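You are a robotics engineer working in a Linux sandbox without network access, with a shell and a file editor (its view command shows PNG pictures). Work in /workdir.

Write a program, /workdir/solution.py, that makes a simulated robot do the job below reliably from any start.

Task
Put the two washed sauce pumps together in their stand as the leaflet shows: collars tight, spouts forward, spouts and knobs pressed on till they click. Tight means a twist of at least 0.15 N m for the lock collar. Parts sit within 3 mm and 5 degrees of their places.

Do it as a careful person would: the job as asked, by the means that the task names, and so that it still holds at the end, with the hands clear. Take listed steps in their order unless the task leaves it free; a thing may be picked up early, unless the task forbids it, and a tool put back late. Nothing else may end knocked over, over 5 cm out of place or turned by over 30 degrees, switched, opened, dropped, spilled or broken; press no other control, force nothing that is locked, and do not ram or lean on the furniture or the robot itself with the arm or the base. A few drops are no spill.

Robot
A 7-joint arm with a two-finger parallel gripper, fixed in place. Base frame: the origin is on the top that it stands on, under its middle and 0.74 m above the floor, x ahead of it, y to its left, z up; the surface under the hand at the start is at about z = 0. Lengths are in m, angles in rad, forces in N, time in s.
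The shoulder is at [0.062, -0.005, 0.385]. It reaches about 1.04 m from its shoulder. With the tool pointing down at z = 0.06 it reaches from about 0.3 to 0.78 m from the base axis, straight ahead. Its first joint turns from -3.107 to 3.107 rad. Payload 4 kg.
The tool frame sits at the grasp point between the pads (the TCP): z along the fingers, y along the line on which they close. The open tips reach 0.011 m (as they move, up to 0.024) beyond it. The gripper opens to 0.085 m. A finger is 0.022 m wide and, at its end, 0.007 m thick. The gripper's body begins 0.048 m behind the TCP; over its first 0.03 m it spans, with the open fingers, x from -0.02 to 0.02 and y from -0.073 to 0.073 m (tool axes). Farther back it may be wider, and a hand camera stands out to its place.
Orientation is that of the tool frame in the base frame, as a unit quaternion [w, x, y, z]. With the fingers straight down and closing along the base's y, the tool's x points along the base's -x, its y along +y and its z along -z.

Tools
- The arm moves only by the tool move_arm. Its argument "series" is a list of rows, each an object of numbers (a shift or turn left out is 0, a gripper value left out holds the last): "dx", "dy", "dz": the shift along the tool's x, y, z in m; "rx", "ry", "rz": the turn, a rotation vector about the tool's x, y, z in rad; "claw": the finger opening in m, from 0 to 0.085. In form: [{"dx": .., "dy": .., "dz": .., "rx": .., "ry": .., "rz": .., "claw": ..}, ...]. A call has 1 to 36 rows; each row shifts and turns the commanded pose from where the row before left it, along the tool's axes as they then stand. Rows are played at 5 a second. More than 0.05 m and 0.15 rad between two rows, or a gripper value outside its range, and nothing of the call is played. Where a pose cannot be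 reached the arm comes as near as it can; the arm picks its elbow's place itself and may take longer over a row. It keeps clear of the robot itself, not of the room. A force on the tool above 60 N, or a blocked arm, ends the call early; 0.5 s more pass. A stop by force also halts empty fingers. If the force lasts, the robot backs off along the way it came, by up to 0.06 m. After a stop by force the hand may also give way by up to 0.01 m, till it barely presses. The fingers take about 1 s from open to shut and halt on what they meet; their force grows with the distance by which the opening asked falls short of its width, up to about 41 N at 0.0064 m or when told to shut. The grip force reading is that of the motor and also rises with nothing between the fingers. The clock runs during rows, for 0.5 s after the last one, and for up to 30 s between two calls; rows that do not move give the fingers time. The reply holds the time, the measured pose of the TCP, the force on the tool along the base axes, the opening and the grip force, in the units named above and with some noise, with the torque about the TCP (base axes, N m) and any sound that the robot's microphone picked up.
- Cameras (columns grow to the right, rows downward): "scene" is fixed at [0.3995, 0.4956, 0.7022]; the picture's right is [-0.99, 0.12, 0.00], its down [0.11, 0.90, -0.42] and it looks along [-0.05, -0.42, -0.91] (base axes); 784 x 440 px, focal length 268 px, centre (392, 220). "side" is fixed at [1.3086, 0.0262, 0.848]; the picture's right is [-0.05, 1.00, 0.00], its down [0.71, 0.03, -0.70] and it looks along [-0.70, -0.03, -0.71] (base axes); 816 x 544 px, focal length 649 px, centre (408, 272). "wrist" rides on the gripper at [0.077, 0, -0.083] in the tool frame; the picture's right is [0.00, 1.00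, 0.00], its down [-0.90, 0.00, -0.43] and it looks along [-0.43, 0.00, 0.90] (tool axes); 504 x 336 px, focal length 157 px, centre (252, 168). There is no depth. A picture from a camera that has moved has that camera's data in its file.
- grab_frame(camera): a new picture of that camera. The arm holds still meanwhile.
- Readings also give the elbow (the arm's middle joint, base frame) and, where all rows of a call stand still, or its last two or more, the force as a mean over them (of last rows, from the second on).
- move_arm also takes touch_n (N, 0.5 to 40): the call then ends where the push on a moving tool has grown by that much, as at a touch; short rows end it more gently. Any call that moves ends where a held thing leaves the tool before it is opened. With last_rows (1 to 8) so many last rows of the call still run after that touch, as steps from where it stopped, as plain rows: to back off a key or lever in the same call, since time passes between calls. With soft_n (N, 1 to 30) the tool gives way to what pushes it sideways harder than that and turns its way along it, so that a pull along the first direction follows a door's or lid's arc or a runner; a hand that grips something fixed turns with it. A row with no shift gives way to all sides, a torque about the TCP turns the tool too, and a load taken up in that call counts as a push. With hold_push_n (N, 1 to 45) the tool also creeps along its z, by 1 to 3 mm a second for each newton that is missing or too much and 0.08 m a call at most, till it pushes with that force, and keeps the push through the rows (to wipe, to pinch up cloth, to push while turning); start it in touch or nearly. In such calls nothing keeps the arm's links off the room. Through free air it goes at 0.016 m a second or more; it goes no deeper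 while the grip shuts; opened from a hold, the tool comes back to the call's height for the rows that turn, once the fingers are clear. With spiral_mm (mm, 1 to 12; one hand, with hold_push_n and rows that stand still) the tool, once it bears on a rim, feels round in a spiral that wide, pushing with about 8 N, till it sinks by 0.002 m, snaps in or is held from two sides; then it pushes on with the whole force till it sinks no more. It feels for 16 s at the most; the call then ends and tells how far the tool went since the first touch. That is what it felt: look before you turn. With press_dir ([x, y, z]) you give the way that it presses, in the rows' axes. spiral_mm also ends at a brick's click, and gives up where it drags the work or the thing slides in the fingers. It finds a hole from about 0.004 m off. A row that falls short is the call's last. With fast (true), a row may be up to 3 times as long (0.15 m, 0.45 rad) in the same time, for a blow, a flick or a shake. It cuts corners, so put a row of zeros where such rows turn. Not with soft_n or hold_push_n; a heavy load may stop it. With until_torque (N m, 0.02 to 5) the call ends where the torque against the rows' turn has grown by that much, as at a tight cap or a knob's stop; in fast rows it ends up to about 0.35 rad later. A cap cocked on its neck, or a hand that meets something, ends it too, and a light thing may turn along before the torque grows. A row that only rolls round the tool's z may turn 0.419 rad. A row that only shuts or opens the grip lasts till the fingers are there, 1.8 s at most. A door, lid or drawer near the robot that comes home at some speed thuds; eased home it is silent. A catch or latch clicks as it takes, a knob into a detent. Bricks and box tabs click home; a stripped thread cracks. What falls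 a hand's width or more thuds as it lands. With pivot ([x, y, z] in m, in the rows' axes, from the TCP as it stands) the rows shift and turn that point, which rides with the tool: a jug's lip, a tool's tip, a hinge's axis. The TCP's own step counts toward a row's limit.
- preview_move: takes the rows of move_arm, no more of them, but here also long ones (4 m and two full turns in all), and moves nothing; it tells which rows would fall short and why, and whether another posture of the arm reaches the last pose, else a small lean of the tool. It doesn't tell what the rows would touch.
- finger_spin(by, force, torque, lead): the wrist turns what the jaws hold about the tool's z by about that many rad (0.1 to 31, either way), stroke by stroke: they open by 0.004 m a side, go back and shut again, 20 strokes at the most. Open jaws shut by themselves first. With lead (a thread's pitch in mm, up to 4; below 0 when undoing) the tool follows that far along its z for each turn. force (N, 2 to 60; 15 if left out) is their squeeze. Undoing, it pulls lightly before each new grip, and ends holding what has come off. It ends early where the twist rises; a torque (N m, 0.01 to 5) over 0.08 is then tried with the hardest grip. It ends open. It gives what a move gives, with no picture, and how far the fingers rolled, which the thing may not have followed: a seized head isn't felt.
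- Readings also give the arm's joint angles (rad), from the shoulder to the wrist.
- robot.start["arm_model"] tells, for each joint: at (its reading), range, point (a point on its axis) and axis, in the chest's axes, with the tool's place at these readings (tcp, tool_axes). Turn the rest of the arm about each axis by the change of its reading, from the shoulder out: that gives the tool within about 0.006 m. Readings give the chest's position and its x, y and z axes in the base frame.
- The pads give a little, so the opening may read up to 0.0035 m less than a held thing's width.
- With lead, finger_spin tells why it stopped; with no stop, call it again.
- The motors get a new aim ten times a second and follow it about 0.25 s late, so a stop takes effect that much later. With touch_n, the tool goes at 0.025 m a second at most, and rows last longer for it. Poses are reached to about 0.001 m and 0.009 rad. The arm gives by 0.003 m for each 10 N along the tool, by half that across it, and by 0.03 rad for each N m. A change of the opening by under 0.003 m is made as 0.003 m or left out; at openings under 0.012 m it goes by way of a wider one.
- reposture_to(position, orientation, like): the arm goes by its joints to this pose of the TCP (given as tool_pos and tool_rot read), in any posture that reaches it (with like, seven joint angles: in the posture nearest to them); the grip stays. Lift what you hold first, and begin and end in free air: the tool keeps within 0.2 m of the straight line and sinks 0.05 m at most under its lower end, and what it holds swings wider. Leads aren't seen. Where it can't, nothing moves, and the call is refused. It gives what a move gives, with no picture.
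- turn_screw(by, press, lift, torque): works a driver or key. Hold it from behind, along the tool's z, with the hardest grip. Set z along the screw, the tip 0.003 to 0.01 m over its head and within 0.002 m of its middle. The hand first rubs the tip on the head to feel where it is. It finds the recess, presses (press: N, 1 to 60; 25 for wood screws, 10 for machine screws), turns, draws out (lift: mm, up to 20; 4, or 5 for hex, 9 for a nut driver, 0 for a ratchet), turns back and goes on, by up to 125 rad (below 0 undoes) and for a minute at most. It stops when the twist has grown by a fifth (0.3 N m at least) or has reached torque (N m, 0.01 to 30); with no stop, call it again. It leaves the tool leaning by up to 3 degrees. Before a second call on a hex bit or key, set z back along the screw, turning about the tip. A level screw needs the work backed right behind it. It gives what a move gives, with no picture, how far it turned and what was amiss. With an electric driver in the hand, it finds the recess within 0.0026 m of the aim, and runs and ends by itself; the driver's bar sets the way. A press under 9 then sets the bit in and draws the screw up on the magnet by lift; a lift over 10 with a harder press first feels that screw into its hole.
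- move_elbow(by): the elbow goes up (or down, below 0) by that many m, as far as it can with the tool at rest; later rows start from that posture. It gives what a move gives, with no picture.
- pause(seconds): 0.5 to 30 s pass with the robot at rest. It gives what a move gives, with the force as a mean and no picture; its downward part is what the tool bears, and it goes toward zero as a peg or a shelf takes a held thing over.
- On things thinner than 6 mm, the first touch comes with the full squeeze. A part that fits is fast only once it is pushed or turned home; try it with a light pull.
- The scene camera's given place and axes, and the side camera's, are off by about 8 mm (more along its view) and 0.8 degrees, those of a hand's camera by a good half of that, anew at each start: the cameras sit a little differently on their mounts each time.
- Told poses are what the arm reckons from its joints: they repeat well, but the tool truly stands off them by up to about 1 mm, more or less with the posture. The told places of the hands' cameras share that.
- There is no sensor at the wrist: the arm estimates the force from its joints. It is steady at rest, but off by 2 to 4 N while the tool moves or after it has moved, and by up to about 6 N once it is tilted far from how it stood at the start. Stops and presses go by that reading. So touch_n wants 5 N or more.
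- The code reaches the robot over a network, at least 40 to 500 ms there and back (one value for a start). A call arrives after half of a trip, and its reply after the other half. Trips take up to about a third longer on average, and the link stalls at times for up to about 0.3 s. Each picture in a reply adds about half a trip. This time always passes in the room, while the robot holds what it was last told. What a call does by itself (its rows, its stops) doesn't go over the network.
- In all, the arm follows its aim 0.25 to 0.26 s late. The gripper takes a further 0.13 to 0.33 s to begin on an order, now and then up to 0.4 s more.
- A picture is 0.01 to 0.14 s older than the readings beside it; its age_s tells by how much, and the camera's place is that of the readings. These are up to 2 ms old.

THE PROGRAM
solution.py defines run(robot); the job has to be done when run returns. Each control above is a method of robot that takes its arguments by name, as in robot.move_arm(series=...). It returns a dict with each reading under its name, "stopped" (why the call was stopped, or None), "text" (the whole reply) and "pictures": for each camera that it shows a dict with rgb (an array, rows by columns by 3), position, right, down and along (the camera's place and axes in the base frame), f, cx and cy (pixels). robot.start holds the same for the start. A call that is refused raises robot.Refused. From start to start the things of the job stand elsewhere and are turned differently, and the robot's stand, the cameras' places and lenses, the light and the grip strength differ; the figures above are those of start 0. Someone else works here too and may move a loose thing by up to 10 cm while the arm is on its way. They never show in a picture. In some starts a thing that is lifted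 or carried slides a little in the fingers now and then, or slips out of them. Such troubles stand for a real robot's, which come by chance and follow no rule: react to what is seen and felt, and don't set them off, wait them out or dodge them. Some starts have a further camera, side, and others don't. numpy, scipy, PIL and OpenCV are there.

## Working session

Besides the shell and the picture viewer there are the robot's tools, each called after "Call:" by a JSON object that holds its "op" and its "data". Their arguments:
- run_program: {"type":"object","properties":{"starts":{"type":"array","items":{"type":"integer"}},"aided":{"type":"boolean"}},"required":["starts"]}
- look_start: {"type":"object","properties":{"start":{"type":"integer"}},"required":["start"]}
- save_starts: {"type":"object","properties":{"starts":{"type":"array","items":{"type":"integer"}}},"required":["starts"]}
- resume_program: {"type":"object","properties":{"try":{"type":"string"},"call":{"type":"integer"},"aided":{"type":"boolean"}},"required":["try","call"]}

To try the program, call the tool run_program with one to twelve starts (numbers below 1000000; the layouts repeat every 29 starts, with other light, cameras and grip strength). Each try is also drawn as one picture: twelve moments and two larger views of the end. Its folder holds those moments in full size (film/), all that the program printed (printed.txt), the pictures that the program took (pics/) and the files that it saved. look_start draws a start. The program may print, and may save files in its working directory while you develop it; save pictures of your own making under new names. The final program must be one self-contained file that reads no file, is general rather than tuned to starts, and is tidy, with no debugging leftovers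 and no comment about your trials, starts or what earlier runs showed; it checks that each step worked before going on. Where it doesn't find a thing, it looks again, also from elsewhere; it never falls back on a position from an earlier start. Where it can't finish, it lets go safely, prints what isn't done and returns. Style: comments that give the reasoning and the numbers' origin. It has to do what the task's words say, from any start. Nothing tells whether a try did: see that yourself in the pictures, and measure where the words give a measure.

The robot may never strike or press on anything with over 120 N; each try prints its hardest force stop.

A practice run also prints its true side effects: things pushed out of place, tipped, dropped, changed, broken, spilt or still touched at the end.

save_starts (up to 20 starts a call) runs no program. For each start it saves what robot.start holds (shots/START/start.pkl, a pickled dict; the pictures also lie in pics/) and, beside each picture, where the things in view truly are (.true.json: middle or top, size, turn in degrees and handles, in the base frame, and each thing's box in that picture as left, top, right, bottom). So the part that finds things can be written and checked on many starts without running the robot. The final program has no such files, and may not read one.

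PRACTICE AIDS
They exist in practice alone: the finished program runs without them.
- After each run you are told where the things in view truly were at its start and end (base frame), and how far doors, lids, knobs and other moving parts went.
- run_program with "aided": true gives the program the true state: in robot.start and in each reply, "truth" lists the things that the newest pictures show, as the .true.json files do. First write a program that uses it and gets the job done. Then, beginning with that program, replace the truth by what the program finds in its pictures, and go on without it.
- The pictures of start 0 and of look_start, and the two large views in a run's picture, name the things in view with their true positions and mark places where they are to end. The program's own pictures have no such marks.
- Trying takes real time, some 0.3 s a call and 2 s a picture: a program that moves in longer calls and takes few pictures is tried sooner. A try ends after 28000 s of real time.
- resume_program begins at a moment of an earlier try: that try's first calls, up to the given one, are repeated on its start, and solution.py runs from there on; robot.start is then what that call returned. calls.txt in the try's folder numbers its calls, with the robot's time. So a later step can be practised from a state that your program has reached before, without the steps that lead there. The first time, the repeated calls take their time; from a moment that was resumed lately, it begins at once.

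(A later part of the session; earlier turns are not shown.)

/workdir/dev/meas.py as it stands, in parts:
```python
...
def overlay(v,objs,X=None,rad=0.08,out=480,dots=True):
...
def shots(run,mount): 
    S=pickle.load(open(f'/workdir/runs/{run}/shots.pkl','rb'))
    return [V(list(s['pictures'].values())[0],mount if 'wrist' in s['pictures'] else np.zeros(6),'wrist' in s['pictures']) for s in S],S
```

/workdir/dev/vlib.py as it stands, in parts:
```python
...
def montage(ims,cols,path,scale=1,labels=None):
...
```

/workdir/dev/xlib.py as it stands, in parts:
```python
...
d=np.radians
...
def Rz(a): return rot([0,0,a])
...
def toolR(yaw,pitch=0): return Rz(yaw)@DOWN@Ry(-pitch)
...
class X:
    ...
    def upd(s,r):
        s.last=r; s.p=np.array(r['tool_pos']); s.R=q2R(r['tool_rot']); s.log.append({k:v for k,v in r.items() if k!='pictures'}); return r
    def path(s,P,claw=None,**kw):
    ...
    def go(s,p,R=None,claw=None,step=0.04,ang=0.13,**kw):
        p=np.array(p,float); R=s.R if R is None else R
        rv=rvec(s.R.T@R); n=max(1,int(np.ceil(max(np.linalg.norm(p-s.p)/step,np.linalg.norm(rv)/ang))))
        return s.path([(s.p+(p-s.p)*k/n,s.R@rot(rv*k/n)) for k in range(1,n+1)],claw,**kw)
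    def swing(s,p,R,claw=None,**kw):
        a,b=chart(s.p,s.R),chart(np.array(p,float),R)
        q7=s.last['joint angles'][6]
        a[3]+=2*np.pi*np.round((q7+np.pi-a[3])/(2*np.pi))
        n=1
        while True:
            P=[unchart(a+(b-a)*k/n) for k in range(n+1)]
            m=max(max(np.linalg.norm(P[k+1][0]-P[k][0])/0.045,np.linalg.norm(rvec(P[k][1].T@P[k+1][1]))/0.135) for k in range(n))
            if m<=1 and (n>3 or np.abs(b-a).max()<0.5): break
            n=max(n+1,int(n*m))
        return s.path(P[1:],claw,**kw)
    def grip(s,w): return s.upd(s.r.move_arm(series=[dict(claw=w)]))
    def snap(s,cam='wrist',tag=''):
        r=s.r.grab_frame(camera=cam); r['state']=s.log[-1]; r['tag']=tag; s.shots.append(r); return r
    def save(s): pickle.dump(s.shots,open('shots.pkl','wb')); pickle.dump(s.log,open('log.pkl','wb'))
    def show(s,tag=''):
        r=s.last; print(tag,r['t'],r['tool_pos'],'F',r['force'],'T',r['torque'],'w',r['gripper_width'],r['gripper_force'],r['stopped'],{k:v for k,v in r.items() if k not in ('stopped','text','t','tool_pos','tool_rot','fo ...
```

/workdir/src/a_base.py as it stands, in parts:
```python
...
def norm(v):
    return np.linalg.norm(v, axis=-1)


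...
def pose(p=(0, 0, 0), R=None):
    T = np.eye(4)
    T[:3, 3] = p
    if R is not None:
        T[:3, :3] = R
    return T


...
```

```bash
cd /workdir; head -9 runs/007_start4/printed.txt | cut -c1-330; sed -n 18,30p runs/007_start4/calls.txt; python3 - <<'EOF'
import sys; sys.path.insert(0,'dev')
from vlib import *
S=pickle.load(open('runs/007_start4/shots.pkl','rb'))
import glob
F=sorted(glob.glob('runs/007_start4/pics/*side.png'))
ims=[s['pictures']['wrist']['rgb'] for s in S[:4]]+[np.array(Image.open(f).convert('RGB'))[150:486,100:604] for f in F[1:3]]
montage(ims,3,'/tmp/a.jpg',1.2)
EOF
```

```text
jar grip 15.6 [0.7265, -0.153, 0.1102] F [-2.4, 0.3, 4.4] T [-0.08, -0.19, 0.03] w 0.0583 43.3 None {'mean force': [-1.89, 0.57, 3.47]}
jar up 19.3 [0.7264, -0.1523, 0.2995] F [-2.6, 1.7, 0.4] T [-0.45, -0.05, 0.16] w 0.0583 43.4 None {}
jar over 26.9 [0.5456, -0.0744, 0.1649] F [-0.5, -0.3, -0.3] T [0.13, 0.0, 0.12] w 0.0583 43.4 None {}
jar down 31.2 [0.5465, -0.0737, 0.1105] F [-1.6, 1.8, 2.5] T [-0.17, -0.08, 0.28] w 0.058 43.2 stopped in row 13: the force on the tool changed by as much as was asked; the commanded pose now lies on the row's line, as far along as the tool got {'stopped in row 13': "the force on the tool changed by as much as was asked; the com
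jar open 33.7 [0.5465, -0.0736, 0.1105] F [-1.1, 2.2, 2.3] T [-0.27, -0.14, 0.26] w 0.0751 0.1 None {'mean force': [-1.14, 1.93, 2.28]}
   truth sauce jar [0.547, -0.073, 0.062] 135.0 0 [0.008, 0.116]
cover grip 47.0 [0.5624, -0.2235, 0.1288] F [-0.6, -0.5, 1.4] T [0.04, 0.17, 0.17] w 0.0328 44.7 None {'mean force': [-0.34, -0.43, 1.64]}
cover up 51.0 [0.5632, -0.2226, 0.3004] F [-1.7, 0.7, 0.7] T [-0.09, -0.05, 0.03] w 0.0 5.2 stopped in row 4: the held thing left the tool; the commanded pose is now the measured one {'heard': 'thud', 'stopped in row 4': 'the held thing left the tool; the commanded pose is now the measured one'}
cover over 55.7 [0.5345, -0.0854, 0.2449] F [-0.5, 0.5, 2.1] T [-0.26, -0.05, 0.08] w 0.0 35.1 None {}
18 38.3 s move_arm
19 40.9 s move_arm
20 43.4 s move_arm
21 45.0 s move_arm
22 47.0 s move_arm
23 49.0 s move_arm
24 51.0 s move_arm
25 52.9 s move_arm
26 54.5 s move_arm
27 55.7 s move_arm
28 56.2 s grab_frame
29 62.4 s move_arm
30 62.9 s grab_frame
```

View /tmp/a.jpg

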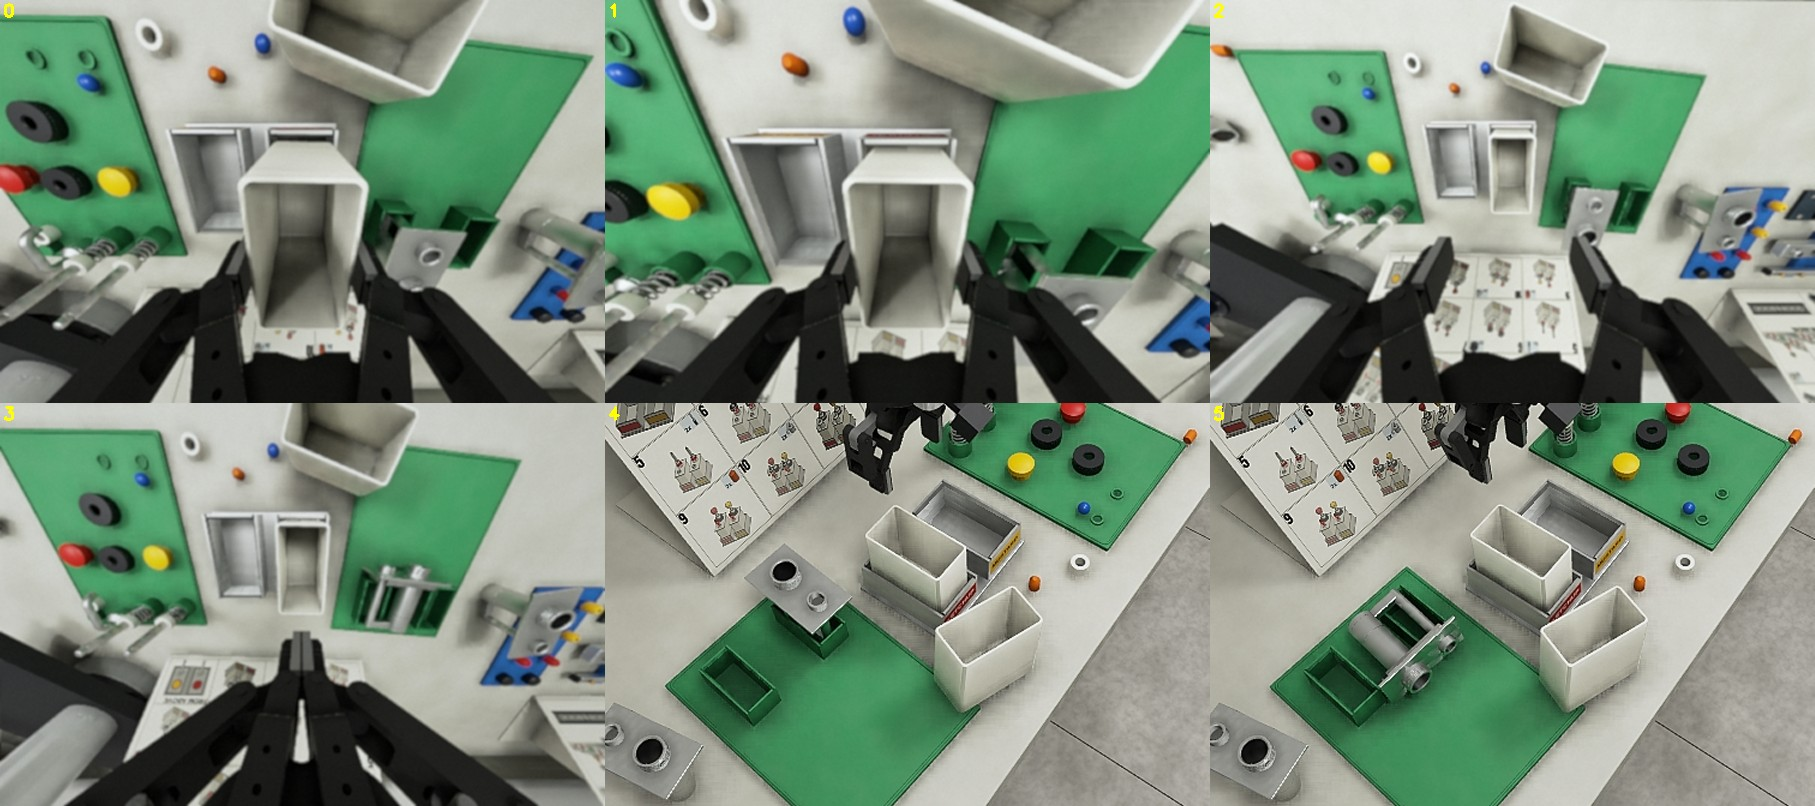

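```bash
cd /workdir; cat > solution.py <<'EOF'
import sys,os,time
sys.path.insert(0,'/workdir/dev')
from xlib import *
def run(robot):
    x=X(robot)
    def T(n,near):
        r=x.r.grab_frame(camera='side'); L=[t for t in r['truth'] if t['name']==n]
        t=min(L,key=lambda t:np.linalg.norm(np.array(t['centre'][:2])-near[:2])); print('   truth',n,t['centre'],t['yaw'],t['tilt'],t['foot_top_z']); return t
    for k in range(9):
        x.go(x.p+[0,0,0.025],step=0.01); x.show('up'); T('pump cover',x.p)
EOF
```

```text
(no output)
```

Call:
{"op": "resume_program", "data": {"try": "007_start4", "call": 22, "aided": true}}

```text
start 4: the program ran to its end; ended at 68 s after 18 calls; force stops 0; side effects: none; picture: runs/008_start4/film.png
truly, at the start (base frame, m): sauce jar middle [0.726, -0.152, 0.062], turned 34.0 degrees; pump cover middle [0.737, -0.382, 0.055], turned -35.0 degrees; pump plunger middle [0.327, 0.012, 0.077], turned -45.0 degrees; portion ring middle [0.544, 0.132, 0.008], turned 109.0 degrees; outlet valve middle [0.358, 0.338, 0.007], turned 45.0 degrees; sauce jar middle [0.67, -0.012, 0.059], turned 26.0 degrees; pump cover middle [0.576, -0.212, 0.063], turned 130.0 degrees; valve ball middle [0.463, 0.156, 0.017], turned -51.0 degrees; pump plunger middle [0.286, 0.054, 0.077], turned -45.0 degrees; portion ring middle [0.216, 0.132, 0.016], turned 111.0 degrees; outlet valve middle [0.563, 0.069, 0.011], turned 93.0 degrees; lock collar middle [0.384, 0.182, 0.017], turned -45.0 degrees; ketchup knob middle [0.295, 0.18, 0.021], turned -41.0 degrees; sauce spout middle [0.249, 0.098, 0.04], turned 135.0 degrees; lock collar middle [0.329, 0.135, 0.017], turned -45.0 degrees; mustard knob middle [0.384, 0.087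, 0.021], turned -45.0 degrees
truly, at the end (base frame, m): sauce jar middle [0.547, -0.073, 0.062], turned 135.0 degrees; pump cover middle [0.737, -0.382, 0.055], turned -35.0 degrees; valve ball middle [0.617, 0.053, 0.009], turned -52.0 degrees; pump plunger middle [0.327, 0.012, 0.077], turned -45.0 degrees; portion ring middle [0.544, 0.132, 0.008], turned 109.0 degrees; outlet valve middle [0.358, 0.338, 0.007], turned 45.0 degrees; sauce jar middle [0.669, -0.012, 0.059], turned 26.0 degrees; pump cover middle [0.578, -0.213, 0.063], turned 124.0 degrees; valve ball middle [0.463, 0.156, 0.017], turned -51.0 degrees; pump plunger middle [0.286, 0.054, 0.077], turned -45.0 degrees; portion ring middle [0.216, 0.132, 0.016], turned 111.0 degrees; outlet valve middle [0.563, 0.069, 0.011], turned 93.0 degrees; lock collar middle [0.384, 0.182, 0.017], turned -45.0 degrees; ketchup knob middle [0.295, 0.18, 0.021], turned -41.0 degrees; sauce spout middle [0.249, 0.098, 0.04], turned 135.0 degrees; lock collar middle [0.329, 0.135, 0.017], turned -45.0 degrees
up 48.6 [0.5624, -0.2232, 0.1537] F [-2.0, 0.5, -3.0] T [-0.21, -0.22, -0.06] w 0.0328 45.0 None {}
   truth pump cover [0.576, -0.212, 0.088] 130.0 0 [0.033, 0.143]
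up 50.9 [0.5626, -0.2227, 0.1791] F [-1.3, 0.4, -2.4] T [-0.14, 0.09, -0.12] w 0.0328 45.1 None {}
   truth pump cover [0.576, -0.212, 0.113] 130.0 0 [0.058, 0.168]
up 53.3 [0.5629, -0.2236, 0.2036] F [-1.0, 0.2, -0.9] T [-0.17, -0.03, -0.2] w 0.0328 44.9 None {}
   truth pump cover [0.577, -0.212, 0.138] 130.0 0 [0.082, 0.193]
up 55.6 [0.5623, -0.223, 0.2289] F [-1.6, 1.1, -1.9] T [-0.27, -0.14, -0.18] w 0.0328 45.0 None {}
   truth pump cover [0.576, -0.212, 0.163] 130.0 0 [0.107, 0.218]
up 58.0 [0.5624, -0.2231, 0.2534] F [-1.1, -1.2, -1.1] T [-0.01, -0.26, -0.02] w 0.0328 44.8 None {}
   truth pump cover [0.576, -0.212, 0.188] 130.0 0 [0.133, 0.243]
up 60.2 [0.5628, -0.2233, 0.2789] F [-0.7, 0.7, -0.1] T [-0.26, 0.13, -0.11] w 0.0 3.9 stopped in row 3: the held thing left the tool; the commanded pose is now the measured one {'stopped in row 3': 'the held thing left the tool; the commanded pose is now the measured one'}
   truth pump cover [0.578, -0.213, 0.063] 124.0 0 [0.008, 0.118]
up 62.5 [0.5621, -0.2232, 0.3041] F [-1.2, 1.4, 0.8] T [-0.37, 0.0, -0.2] w 0.0 35.2 None {}
   truth pump cover [0.578, -0.213, 0.063] 124.0 0 [0.008, 0.118]
up 64.8 [0.5627, -0.2235, 0.3288] F [-1.7, 0.3, 2.3] T [-0.17, -0.09, -0.07] w 0.0 34.7 None {}
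   truth pump cover [0.578, -0.213, 0.063] 124.0 0 [0.008, 0.118]
up 67.2 [0.5621, -0.2232, 0.3536] F [-0.8, 0.3, 0.1] T [-0.12, -0.15, -0.11] w 0.0 34.8 None {}
   truth pump cover [0.578, -0.213, 0.063] 124.0 0 [0.008, 0.118]
```

```bash
cd /workdir
cat > dev/xp.py <<'EOF'
from xlib import *
S=np.array([0.5123,-0.0394,0]); RS=Rz(d(45)); B0=S+RS@[0,-0.0485,0]
class P(X):
    def show(s,tag=''):
        r=s.last; print(tag,r['t'],r['tool_pos'],'F',r['force'],'T',r['torque'],'w',r['gripper_width'],(r['stopped'] or '')[:70],{k:v for k,v in r.items() if k not in ('stopped','text','t','tool_pos','tool_rot','force','torque','gripper_width','gripper_force','joint angles','elbow','chest position','chest axes','truth','pictures',"joints allow a turn about the tool's z of",'arm_model','mean force') and not k.startswith('stopped')})
    def T(x,n,near):
        r=x.r.grab_frame(camera='side'); L=[t for t in r['truth'] if t['name']==n]
        if not L: print('none',n); return None
        t=min(L,key=lambda t:np.linalg.norm(np.array(t['centre'][:2])-near[:2])); print('   truth',n,t['centre'],t['yaw'],t['tilt'],t['foot_top_z']); return t
    def pick(x,tag,c,z,yaw,op,h=0.28):
        R=toolR(d(yaw)); x.go([x.p[0],x.p[1],h]); x.swing([c[0],c[1],h],R,claw=op); x.go([c[0],c[1],z+0.03],R); x.go([c[0],c[1],z],R,step=0.01)
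        x.grip(0.0); x.show(tag+' grip'); x.go([c[0],c[1],z+0.04],step=0.01); x.go([c[0],c[1],h])
        if x.last['stopped']: x.show(tag+' up')
    def over(x,tag,c,z0,yaw,h=0.28):
        R=toolR(d(yaw)); x.swing([c[0],c[1],h],R); x.go([c[0],c[1],z0],R); x.go([c[0],c[1],z0],R); x.show(tag+' over'); x.snap('wrist',tag+' over'); return R
    def put(x,tag,c,z0,z1,yaw,op,touch=8):
        R=x.over(tag,c,z0,yaw)
        x.go([c[0],c[1],z1],R,step=0.005,touch_n=touch); x.show(tag+' down'); x.snap('wrist',tag+' down')
        if op: x.rel(tag,op)
    def rel(x,tag,op):
        x.grip(op); x.show(tag+' open'); x.go([x.p[0],x.p[1],x.p[2]+0.06],step=0.02); x.snap('wrist',tag+' after')
EOF
cat > solution.py <<'EOF'
import sys,os,time
sys.path.insert(0,'/workdir/dev')
from xp import *
def run(robot):
    x=P(robot); B=B0
    a=d(124-90); c=np.array([0.578,-0.213,0])-0.017*np.array([np.cos(a),np.sin(a),0])
    x.pick('cover',c,0.008+0.121,34+180,0.06)
    C=B+RS@[-0.017,0,0]; N=B+RS@[0.032,0,0]
    x.put('cover',C,0.25,0.12,45+180,0.05); t=x.T('pump cover',B)
    B=np.array(t['centre']); C=B+RS@[-0.017,0,0]; N=B+RS@[0.032,0,0]
    x.pick('ball',[0.463,0.156],0.008+0.028,135,0.04)
    x.put('ball',C,0.185,0.145,135,0.03); x.T('valve ball',B)
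    x.pick('plunger',[0.327,0.012],0.135,135,0.04)
    x.put('plunger',C,0.275,0.15,135,0.03); x.T('pump plunger',B); x.T('pump cover',B)
    x.save()
EOF
```

```text
(no output)
```

Call:
{"op": "resume_program", "data": {"try": "008_start4", "call": 40, "aided": true}}

```text
start 4: the program ran to its end; ended at 149 s after 52 calls; force stops 0; side effects: none; picture: runs/009_start4/film.png
truly, at the start (base frame, m): sauce jar middle [0.726, -0.152, 0.062], turned 34.0 degrees; pump cover middle [0.737, -0.382, 0.055], turned -35.0 degrees; pump plunger middle [0.327, 0.012, 0.077], turned -45.0 degrees; portion ring middle [0.544, 0.132, 0.008], turned 109.0 degrees; outlet valve middle [0.358, 0.338, 0.007], turned 45.0 degrees; sauce jar middle [0.67, -0.012, 0.059], turned 26.0 degrees; pump cover middle [0.576, -0.212, 0.063], turned 130.0 degrees; valve ball middle [0.463, 0.156, 0.017], turned -51.0 degrees; pump plunger middle [0.286, 0.054, 0.077], turned -45.0 degrees; portion ring middle [0.216, 0.132, 0.016], turned 111.0 degrees; outlet valve middle [0.563, 0.069, 0.011], turned 93.0 degrees; lock collar middle [0.384, 0.182, 0.017], turned -45.0 degrees; ketchup knob middle [0.295, 0.18, 0.021], turned -41.0 degrees; sauce spout middle [0.249, 0.098, 0.04], turned 135.0 degrees; lock collar middle [0.329, 0.135, 0.017], turned -45.0 degrees; mustard knob middle [0.384, 0.087, 0.021], turned -45.0 degrees
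truly, at the end (base frame, m): sauce jar middle [0.547, -0.073, 0.062], turned 135.0 degrees; pump cover middle [0.737, -0.382, 0.055], turned -35.0 degrees; valve ball middle [0.617, 0.053, 0.009], turned -52.0 degrees; pump plunger middle [0.593, -0.112, 0.013], turned 136.0 degrees; portion ring middle [0.544, 0.132, 0.008], turned 109.0 degrees; outlet valve middle [0.358, 0.338, 0.007], turned 45.0 degrees; sauce jar middle [0.669, -0.012, 0.059], turned 26.0 degrees; pump cover middle [0.544, -0.068, 0.087], turned 138.0 degrees; pump plunger middle [0.286, 0.054, 0.077], turned -45.0 degrees; portion ring middle [0.216, 0.132, 0.016], turned 111.0 degrees; outlet valve middle [0.563, 0.069, 0.011], turned 93.0 degrees; lock collar middle [0.384, 0.182, 0.017], turned -45.0 degrees; ketchup knob middle [0.295, 0.18, 0.021], turned -41.0 degrees; sauce spout middle [0.249, 0.098, 0.04], turned 135.0 degrees; lock collar middle [0.329, 0.135, 0.017], turned -45.0 degrees; mustard knob middle [0.384, 0.087, 0.021], turned -45.0 degrees
cover grip 76.0 [0.5638, -0.2224, 0.1293] F [-0.9, 2.0, 2.6] T [-0.24, -0.09, 0.18] w 0.0328  {}
cover over 83.6 [0.5346, -0.0854, 0.2494] F [-2.0, 0.6, 0.3] T [-0.25, -0.14, -0.03] w 0.0328  {}
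cover down 89.7 [0.5341, -0.0861, 0.1548] F [-1.8, 1.1, -1.5] T [-0.15, -0.16, 0.11] w 0.0328 stopped in row 22: the force on the tool changed by as much as was ask {}
cover open 92.0 [0.5343, -0.0862, 0.1552] F [-1.9, 1.2, 0.6] T [-0.16, -0.19, 0.09] w 0.0499  {}
   truth pump cover [0.544, -0.069, 0.087] 139.0 6 [0.026, 0.147]
ball grip 105.7 [0.4631, 0.1567, 0.0364] F [-0.4, -0.9, 3.1] T [-0.02, -0.02, 0.05] w 0.0168  {}
ball over 114.8 [0.5329, -0.0809, 0.1855] F [-1.1, -0.6, 1.8] T [-0.02, -0.06, 0.11] w 0.0168  {}
ball down 117.8 [0.5322, -0.0815, 0.1656] F [-2.5, -1.9, 1.7] T [0.1, -0.14, 0.05] w 0.0168 stopped in row 7: the force on the tool changed by as much as was aske {}
ball open 120.2 [0.5316, -0.0806, 0.1657] F [-2.0, -0.9, 0.3] T [0.3, -0.11, 0.07] w 0.0299  {}
   truth valve ball [0.617, 0.053, 0.009] -52.0 0 [0.0, 0.017]
plunger grip 132.3 [0.3267, 0.012, 0.1348] F [0.6, -0.2, 2.4] T [0.03, 0.05, 0.17] w 0.0119  {}
plunger over 140.7 [0.5323, -0.0802, 0.2745] F [-0.5, 0.3, 0.8] T [-0.07, 0.01, 0.14] w 0.0119  {}
plunger down 143.2 [0.5328, -0.081, 0.2684] F [-0.7, 0.4, 2.7] T [-0.17, 0.0, 0.19] w 0.0119 stopped in row 4: the force on the tool changed by as much as was aske {}
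plunger open 145.5 [0.5327, -0.0807, 0.2683] F [-0.7, 0.9, 2.2] T [-0.13, -0.01, 0.19] w 0.0296  {'heard': 'thud'}
   truth pump plunger [0.593, -0.112, 0.013] 136.0 90 [-0.003, 0.028]
   truth pump cover [0.544, -0.068, 0.087] 138.0 6 [0.026, 0.147]
```

```bash
cd /workdir; cat > /tmp/m4.py <<'EOF'
exec(open('/workdir/dev/meas.py').read())
views,S=shots('009_start4',np.load('/tmp/mount4b.npy'))
ims=[overlay(views[i],[],[0.545,-0.07,z],r) for i,z,r in ((0,0.17,0.08),(1,0.12,0.07),(2,0.12,0.08))]
v2,S2=shots('006_start2',np.zeros(6))
for i in (29,30,31):
    im=v2[i].rgb; ims.append(cv2.resize(im[165:285,285:545] if i<31 else im[180:300,285:545],None,fx=3,fy=3,interpolation=cv2.INTER_CUBIC))
A=np.hstack(ims[:3]); B=np.vstack(ims[3:5]); 
import glob; from PIL import Image
f=sorted(glob.glob('runs/009_start4/pics/*side.png'))[1]
C=np.vstack([ims[5],cv2.resize(np.array(Image.open(f).convert('RGB'))[200:320,260:520],None,fx=3,fy=3,interpolation=cv2.INTER_CUBIC)])
D=np.hstack([B,C]); W=np.zeros((480+720,1560,3),np.uint8); W[:480,:1440]=A; W[480:]=D; Image.fromarray(W).save('/tmp/a.jpg',quality=92)
EOF
python3 /tmp/m4.py
```

```text
(no output)
```

View /tmp/a.jpg

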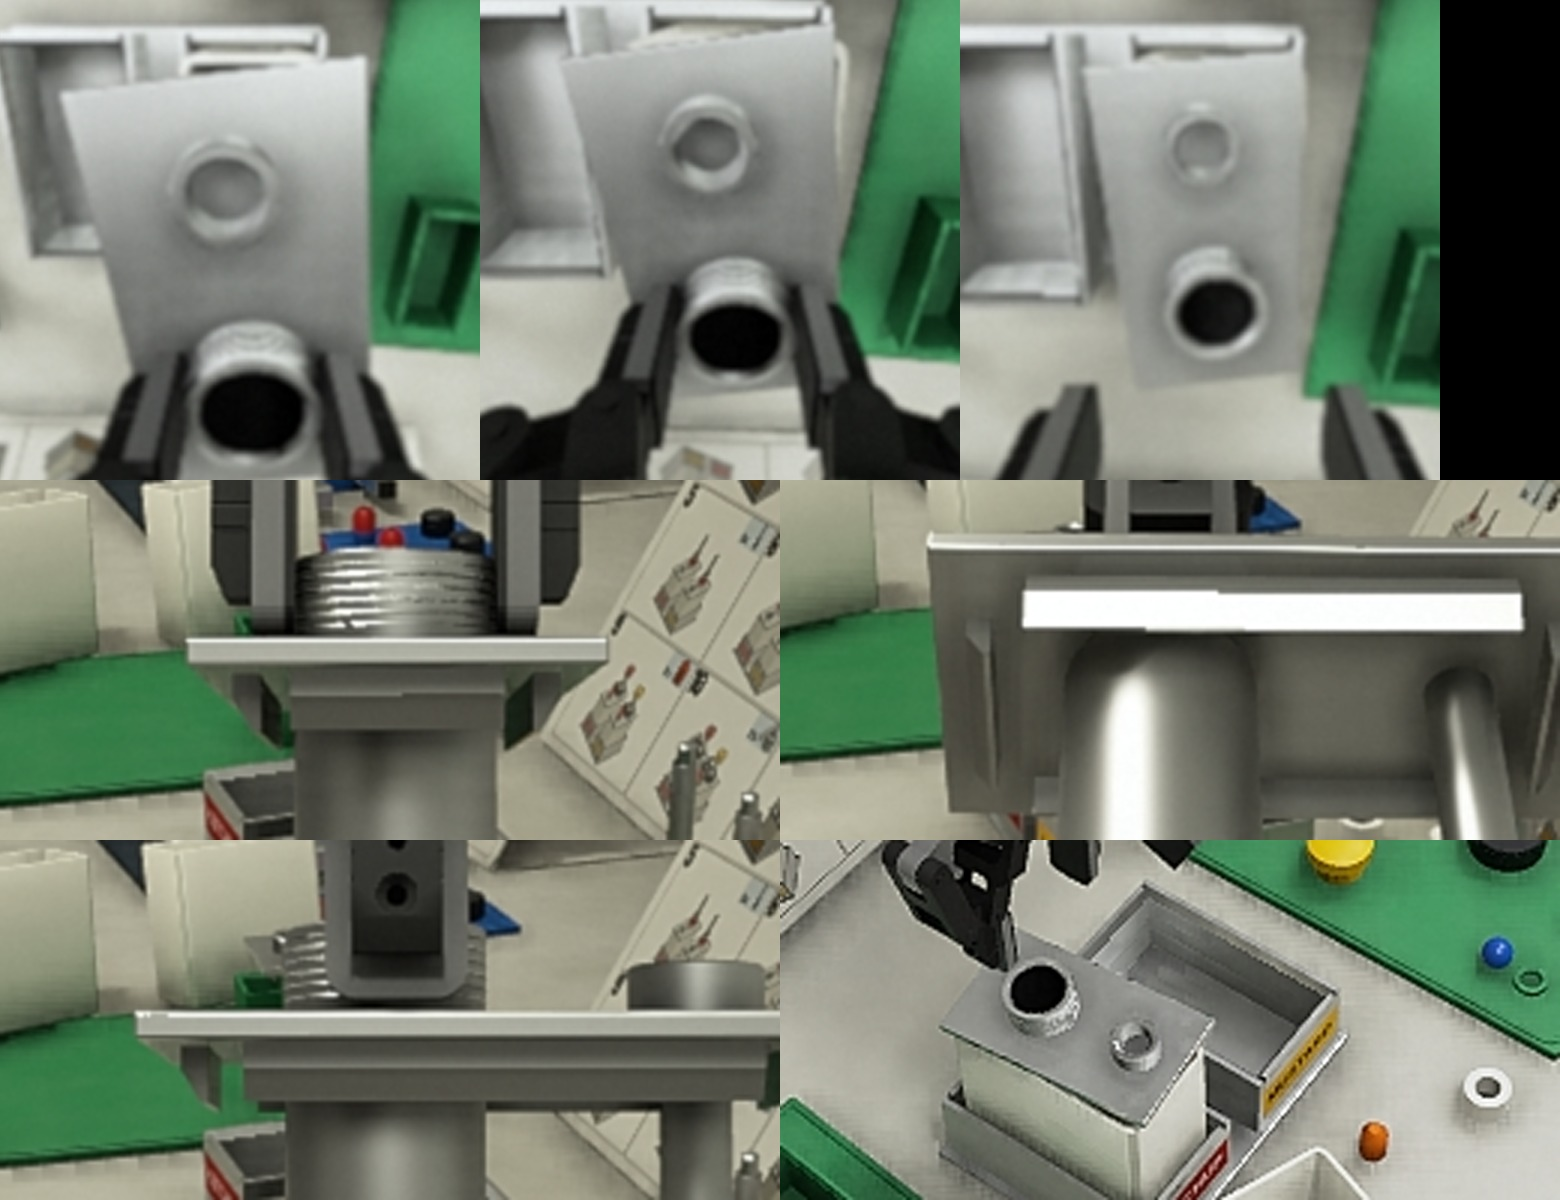

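```bash
cd /workdir; grep -n "83.6" runs/009_start4/calls.txt; cat > solution.py <<'EOF'
import sys,os,time
sys.path.insert(0,'/workdir/dev')
from xp import *
def run(robot):
    x=P(robot); B=B0
    t=x.T('pump cover',B); j=x.T('sauce jar',B)
    dR=Rz(d(j['yaw']-t['yaw'])); c=np.array(t['centre']); g=np.array([*j['centre'][:2],c[2]])
    p=g+dR@(x.p-c); R=dR@x.R
    x.go(p,R); x.go([p[0],p[1],0.17],R); x.go([p[0],p[1],0.135],R,step=0.005,touch_n=15); x.show('cover down'); x.rel('cover',0.05)
    t=x.T('pump cover',B)
    B=np.array(t['centre']); C=B+RS@[-0.017,0,0]; N=B+RS@[0.032,0,0]
    x.pick('plunger',[0.286,0.054],0.135,135,0.04)
    R=x.over('plunger',C,0.27,135); t=x.T('pump plunger',B); p=x.p+np.r_[C[:2]-t['centre'][:2],0]
    x.go(p,R)
    for k in range(3):
        x.go([p[0],p[1],0.15],R,step=0.005,touch_n=8); x.show('plunger down')
    x.rel('plunger',0.03); t=x.T('pump plunger',B); x.T('pump cover',B)
    x.save()
EOF
```

```text
50:50 83.6 s move_arm
```

Call:
{"op": "resume_program", "data": {"try": "009_start4", "call": 50, "aided": true}}

```text
start 4: the program ran to its end; ended at 135 s after 30 calls; force stops 0; side effects: none; picture: runs/010_start4/film.png
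truly, at the start (base frame, m): sauce jar middle [0.726, -0.152, 0.062], turned 34.0 degrees; pump cover middle [0.737, -0.382, 0.055], turned -35.0 degrees; pump plunger middle [0.327, 0.012, 0.077], turned -45.0 degrees; portion ring middle [0.544, 0.132, 0.008], turned 109.0 degrees; outlet valve middle [0.358, 0.338, 0.007], turned 45.0 degrees; sauce jar middle [0.67, -0.012, 0.059], turned 26.0 degrees; pump cover middle [0.576, -0.212, 0.063], turned 130.0 degrees; valve ball middle [0.463, 0.156, 0.017], turned -51.0 degrees; pump plunger middle [0.286, 0.054, 0.077], turned -45.0 degrees; portion ring middle [0.216, 0.132, 0.016], turned 111.0 degrees; outlet valve middle [0.563, 0.069, 0.011], turned 93.0 degrees; lock collar middle [0.384, 0.182, 0.017], turned -45.0 degrees; ketchup knob middle [0.295, 0.18, 0.021], turned -41.0 degrees; sauce spout middle [0.249, 0.098, 0.04], turned 135.0 degrees; lock collar middle [0.329, 0.135, 0.017], turned -45.0 degrees; mustard knob middle [0.384, 0.087, 0.021], turned -45.0 degrees
truly, at the end (base frame, m): sauce jar middle [0.548, -0.073, 0.062], turned 135.0 degrees; pump cover middle [0.737, -0.382, 0.055], turned -35.0 degrees; valve ball middle [0.617, 0.053, 0.009], turned -52.0 degrees; pump plunger middle [0.327, 0.012, 0.077], turned -45.0 degrees; portion ring middle [0.544, 0.132, 0.008], turned 109.0 degrees; outlet valve middle [0.358, 0.338, 0.007], turned 45.0 degrees; sauce jar middle [0.669, -0.012, 0.059], turned 26.0 degrees; pump cover middle [0.549, -0.073, 0.081], turned 135.0 degrees; valve ball middle [0.463, 0.156, 0.017], turned -51.0 degrees; pump plunger middle [0.537, -0.085, 0.123], turned -45.0 degrees; portion ring middle [0.216, 0.132, 0.016], turned 111.0 degrees; outlet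 valve middle [0.563, 0.069, 0.011], turned 93.0 degrees; lock collar middle [0.384, 0.182, 0.017], turned -45.0 degrees; ketchup knob middle [0.295, 0.18, 0.021], turned -41.0 degrees; sauce spout middle [0.249, 0.098, 0.04], turned 135.0 degrees; lock collar middle [0.329, 0.135, 0.017], turned -45.0 degrees
   truth pump cover [0.544, -0.072, 0.183] 142.0 1 [0.128, 0.239]
   truth sauce jar [0.547, -0.073, 0.062] 135.0 0 [0.008, 0.116]
cover down 90.3 [0.5367, -0.085, 0.147] F [-1.8, 1.4, -0.7] T [-0.29, -0.11, 0.09] w 0.0328 stopped in row 7: the force on the tool changed by as much as was aske {}
cover open 92.0 [0.5368, -0.0849, 0.147] F [-1.6, 1.2, 1.3] T [-0.21, -0.09, 0.08] w 0.0499  {}
   truth pump cover [0.549, -0.073, 0.081] 135.0 0 [0.026, 0.136]
plunger grip 108.7 [0.2863, 0.0544, 0.1351] F [-2.2, 0.8, 3.7] T [-0.15, -0.19, 0.1] w 0.0119  {}
plunger over 118.8 [0.5373, -0.0841, 0.2701] F [-2.2, 0.7, 0.9] T [-0.1, -0.26, 0.08] w 0.0119  {}
   truth pump plunger [0.537, -0.084, 0.212] -45.0 1 [0.143, 0.281]
plunger down 126.5 [0.5366, -0.0857, 0.1808] F [-1.7, 1.8, 3.3] T [-0.34, 0.02, 0.13] w 0.0119 stopped in row 20: the force on the tool changed by as much as was ask {}
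plunger down 128.0 [0.5367, -0.0858, 0.1808] F [-2.1, 1.4, 2.8] T [-0.23, -0.07, 0.14] w 0.0119 stopped in row 2: the force on the tool changed by as much as was aske {}
plunger down 129.5 [0.5368, -0.0859, 0.1808] F [-1.1, 0.6, 2.3] T [-0.17, 0.13, 0.08] w 0.0119 stopped in row 3: the force on the tool changed by as much as was aske {}
plunger open 131.2 [0.5368, -0.0859, 0.1807] F [-0.9, 0.9, 1.8] T [-0.16, 0.02, 0.09] w 0.0296  {}
   truth pump plunger [0.537, -0.085, 0.123] -45.0 0 [0.054, 0.191]
   truth pump cover [0.549, -0.073, 0.081] 135.0 0 [0.026, 0.136]
```

```bash
cd /workdir
tail -1 runs/010_start4/calls.txt; cat > solution.py <<'EOF'
import sys,os,time
sys.path.insert(0,'/workdir/dev')
from xp import *
def run(robot):
    x=P(robot); B=np.array([0.5487,-0.073,0]); C=np.array([0.5368,-0.0852,0]); N=C+RS@[0.049,0,0]
    x.pick('collar',[0.384,0.182],0.026+0.022-0.011,135,0.065)
    R=x.over('collar',C,0.235,180); t=x.T('lock collar',B); p=x.p+np.r_[C[:2]-t['centre'][:2],0]; x.go(p,R)
    x.go([p[0],p[1],0.14],R,step=0.005,touch_n=6); x.show('collar down'); x.T('lock collar',B)
    for k in range(3):
        x.upd(robot.finger_spin(by=6.28*2,force=20,torque=0.2,lead=2.5)); x.show('spin'); print(x.last['text'].split('\n')[9:]); x.T('lock collar',B); x.T('pump cover',B)
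    x.snap('wrist','collar'); x.save()
EOF
```

```text
80 134.8 s grab_frame
```

Call:
{"op": "resume_program", "data": {"try": "010_start4", "call": 80, "aided": true}}

```text
start 4: the program ran to its end; ended at 259 s after 25 calls; force stops 0; side effects: none; picture: runs/011_start4/film.png
truly, at the start (base frame, m): sauce jar middle [0.726, -0.152, 0.062], turned 34.0 degrees; pump cover middle [0.737, -0.382, 0.055], turned -35.0 degrees; pump plunger middle [0.327, 0.012, 0.077], turned -45.0 degrees; portion ring middle [0.544, 0.132, 0.008], turned 109.0 degrees; outlet valve middle [0.358, 0.338, 0.007], turned 45.0 degrees; sauce jar middle [0.67, -0.012, 0.059], turned 26.0 degrees; pump cover middle [0.576, -0.212, 0.063], turned 130.0 degrees; valve ball middle [0.463, 0.156, 0.017], turned -51.0 degrees; pump plunger middle [0.286, 0.054, 0.077], turned -45.0 degrees; portion ring middle [0.216, 0.132, 0.016], turned 111.0 degrees; outlet valve middle [0.563, 0.069, 0.011], turned 93.0 degrees; lock collar middle [0.384, 0.182, 0.017], turned -45.0 degrees; ketchup knob middle [0.295, 0.18, 0.021], turned -41.0 degrees; sauce spout middle [0.249, 0.098, 0.04], turned 135.0 degrees; lock collar middle [0.329, 0.135, 0.017], turned -45.0 degrees; mustard knob middle [0.384, 0.087, 0.021], turned -45.0 degrees
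truly, at the end (base frame, m): sauce jar middle [0.547, -0.073, 0.062], turned 134.0 degrees; pump cover middle [0.737, -0.382, 0.055], turned -35.0 degrees; pump plunger middle [0.327, 0.012, 0.077], turned -45.0 degrees; portion ring middle [0.544, 0.132, 0.008], turned 109.0 degrees; outlet valve middle [0.358, 0.338, 0.007], turned 45.0 degrees; sauce jar middle [0.669, -0.012, 0.059], turned 26.0 degrees; pump cover middle [0.546, -0.073, 0.081], turned 134.0 degrees; valve ball middle [0.463, 0.156, 0.017], turned -51.0 degrees; pump plunger middle [0.534, -0.085, 0.123], turned -45.0 degrees; portion ring middle [0.216, 0.132, 0.016], turned 111.0 degrees; outlet valve middle [0.563, 0.069, 0.011], turned 93.0 degrees; lock collar middle [0.533, -0.085, 0.132], turned 6.0 degrees; ketchup knob middle [0.295, 0.18, 0.021], turned -41.0 degrees; sauce spout middle [0.249, 0.098, 0.04], turned 135.0 degrees; lock collar middle [0.329, 0.135, 0.017], turned -45.0 degrees; mustard knob middle [0.384, 0.087, 0.021], turned -45.0 degrees
collar grip 145.6 [0.385, 0.181, 0.0377] F [-1.6, 1.5, 1.1] T [-0.31, -0.04, 0.23] w 0.0429  {}
collar over 156.3 [0.5371, -0.0852, 0.235] F [-0.7, 1.2, 2.8] T [-0.21, 0.04, -0.07] w 0.0429  {}
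   truth lock collar [0.536, -0.085, 0.216] 6.0 0 [0.206, 0.225]
collar down 163.7 [0.5373, -0.0856, 0.1555] F [-1.4, 1.0, 3.7] T [-0.09, -0.02, 0.16] w 0.0429 stopped in row 19: the force on the tool changed by as much as was ask {}
   truth lock collar [0.536, -0.085, 0.136] 7.0 0 [0.127, 0.145]
spin 226.3 [0.5337, -0.0848, 0.1533] F [-1.1, 0.1, 1.4] T [0.0, -0.07, -0.07] w 0.0635 the twist at the wrist rose to the torque asked for {'fingers rolled': 11.938, 'strokes': 6}
['elbow: [0.349, 0.0239, 0.6901]', 'chest position: [-0.0, -0.0002, 0.3849]', 'chest axes: [[1.0, 0.0, 0.0], [0.0, 1.0, 0.0], [0.0, 0.0, 1.0]]', 'fingers rolled: 11.938', 'strokes: 6', 'stopped: the twist at the wrist rose to the torque asked for']
   truth lock collar [0.534, -0.085, 0.132] 9.0 0 [0.123, 0.141]
   truth pump cover [0.547, -0.073, 0.081] 136.0 0 [0.026, 0.136]
spin 241.4 [0.5345, -0.0847, 0.1537] F [-1.4, 2.4, 1.8] T [-0.59, -0.07, 0.03] w 0.0629 the twist at the wrist rose to the torque asked for {'fingers rolled': 0.035, 'strokes': 2}
['elbow: [0.351, 0.034, 0.6869]', 'chest position: [-0.0, -0.0002, 0.3849]', 'chest axes: [[1.0, 0.0, 0.0], [0.0, 1.0, 0.0], [0.0, 0.0, 1.0]]', 'fingers rolled: 0.035', 'strokes: 2', 'stopped: the twist at the wrist rose to the torque asked for']
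   truth lock collar [0.534, -0.085, 0.132] 7.0 0 [0.123, 0.141]
   truth pump cover [0.547, -0.072, 0.081] 135.0 0 [0.026, 0.136]
spin 256.2 [0.5345, -0.0844, 0.1536] F [-1.4, 0.4, 1.6] T [0.05, 0.0, 0.06] w 0.0623 the twist at the wrist rose to the torque asked for {'fingers rolled': 0.035, 'strokes': 2}
['elbow: [0.3531, 0.0402, 0.6838]', 'chest position: [-0.0, -0.0002, 0.3849]', 'chest axes: [[1.0, 0.0, 0.0], [0.0, 1.0, 0.0], [0.0, 0.0, 1.0]]', 'fingers rolled: 0.035', 'strokes: 2', 'stopped: the twist at the wrist rose to the torque asked for']
   truth lock collar [0.533, -0.085, 0.132] 6.0 0 [0.123, 0.141]
   truth pump cover [0.546, -0.073, 0.081] 134.0 0 [0.026, 0.136]
```

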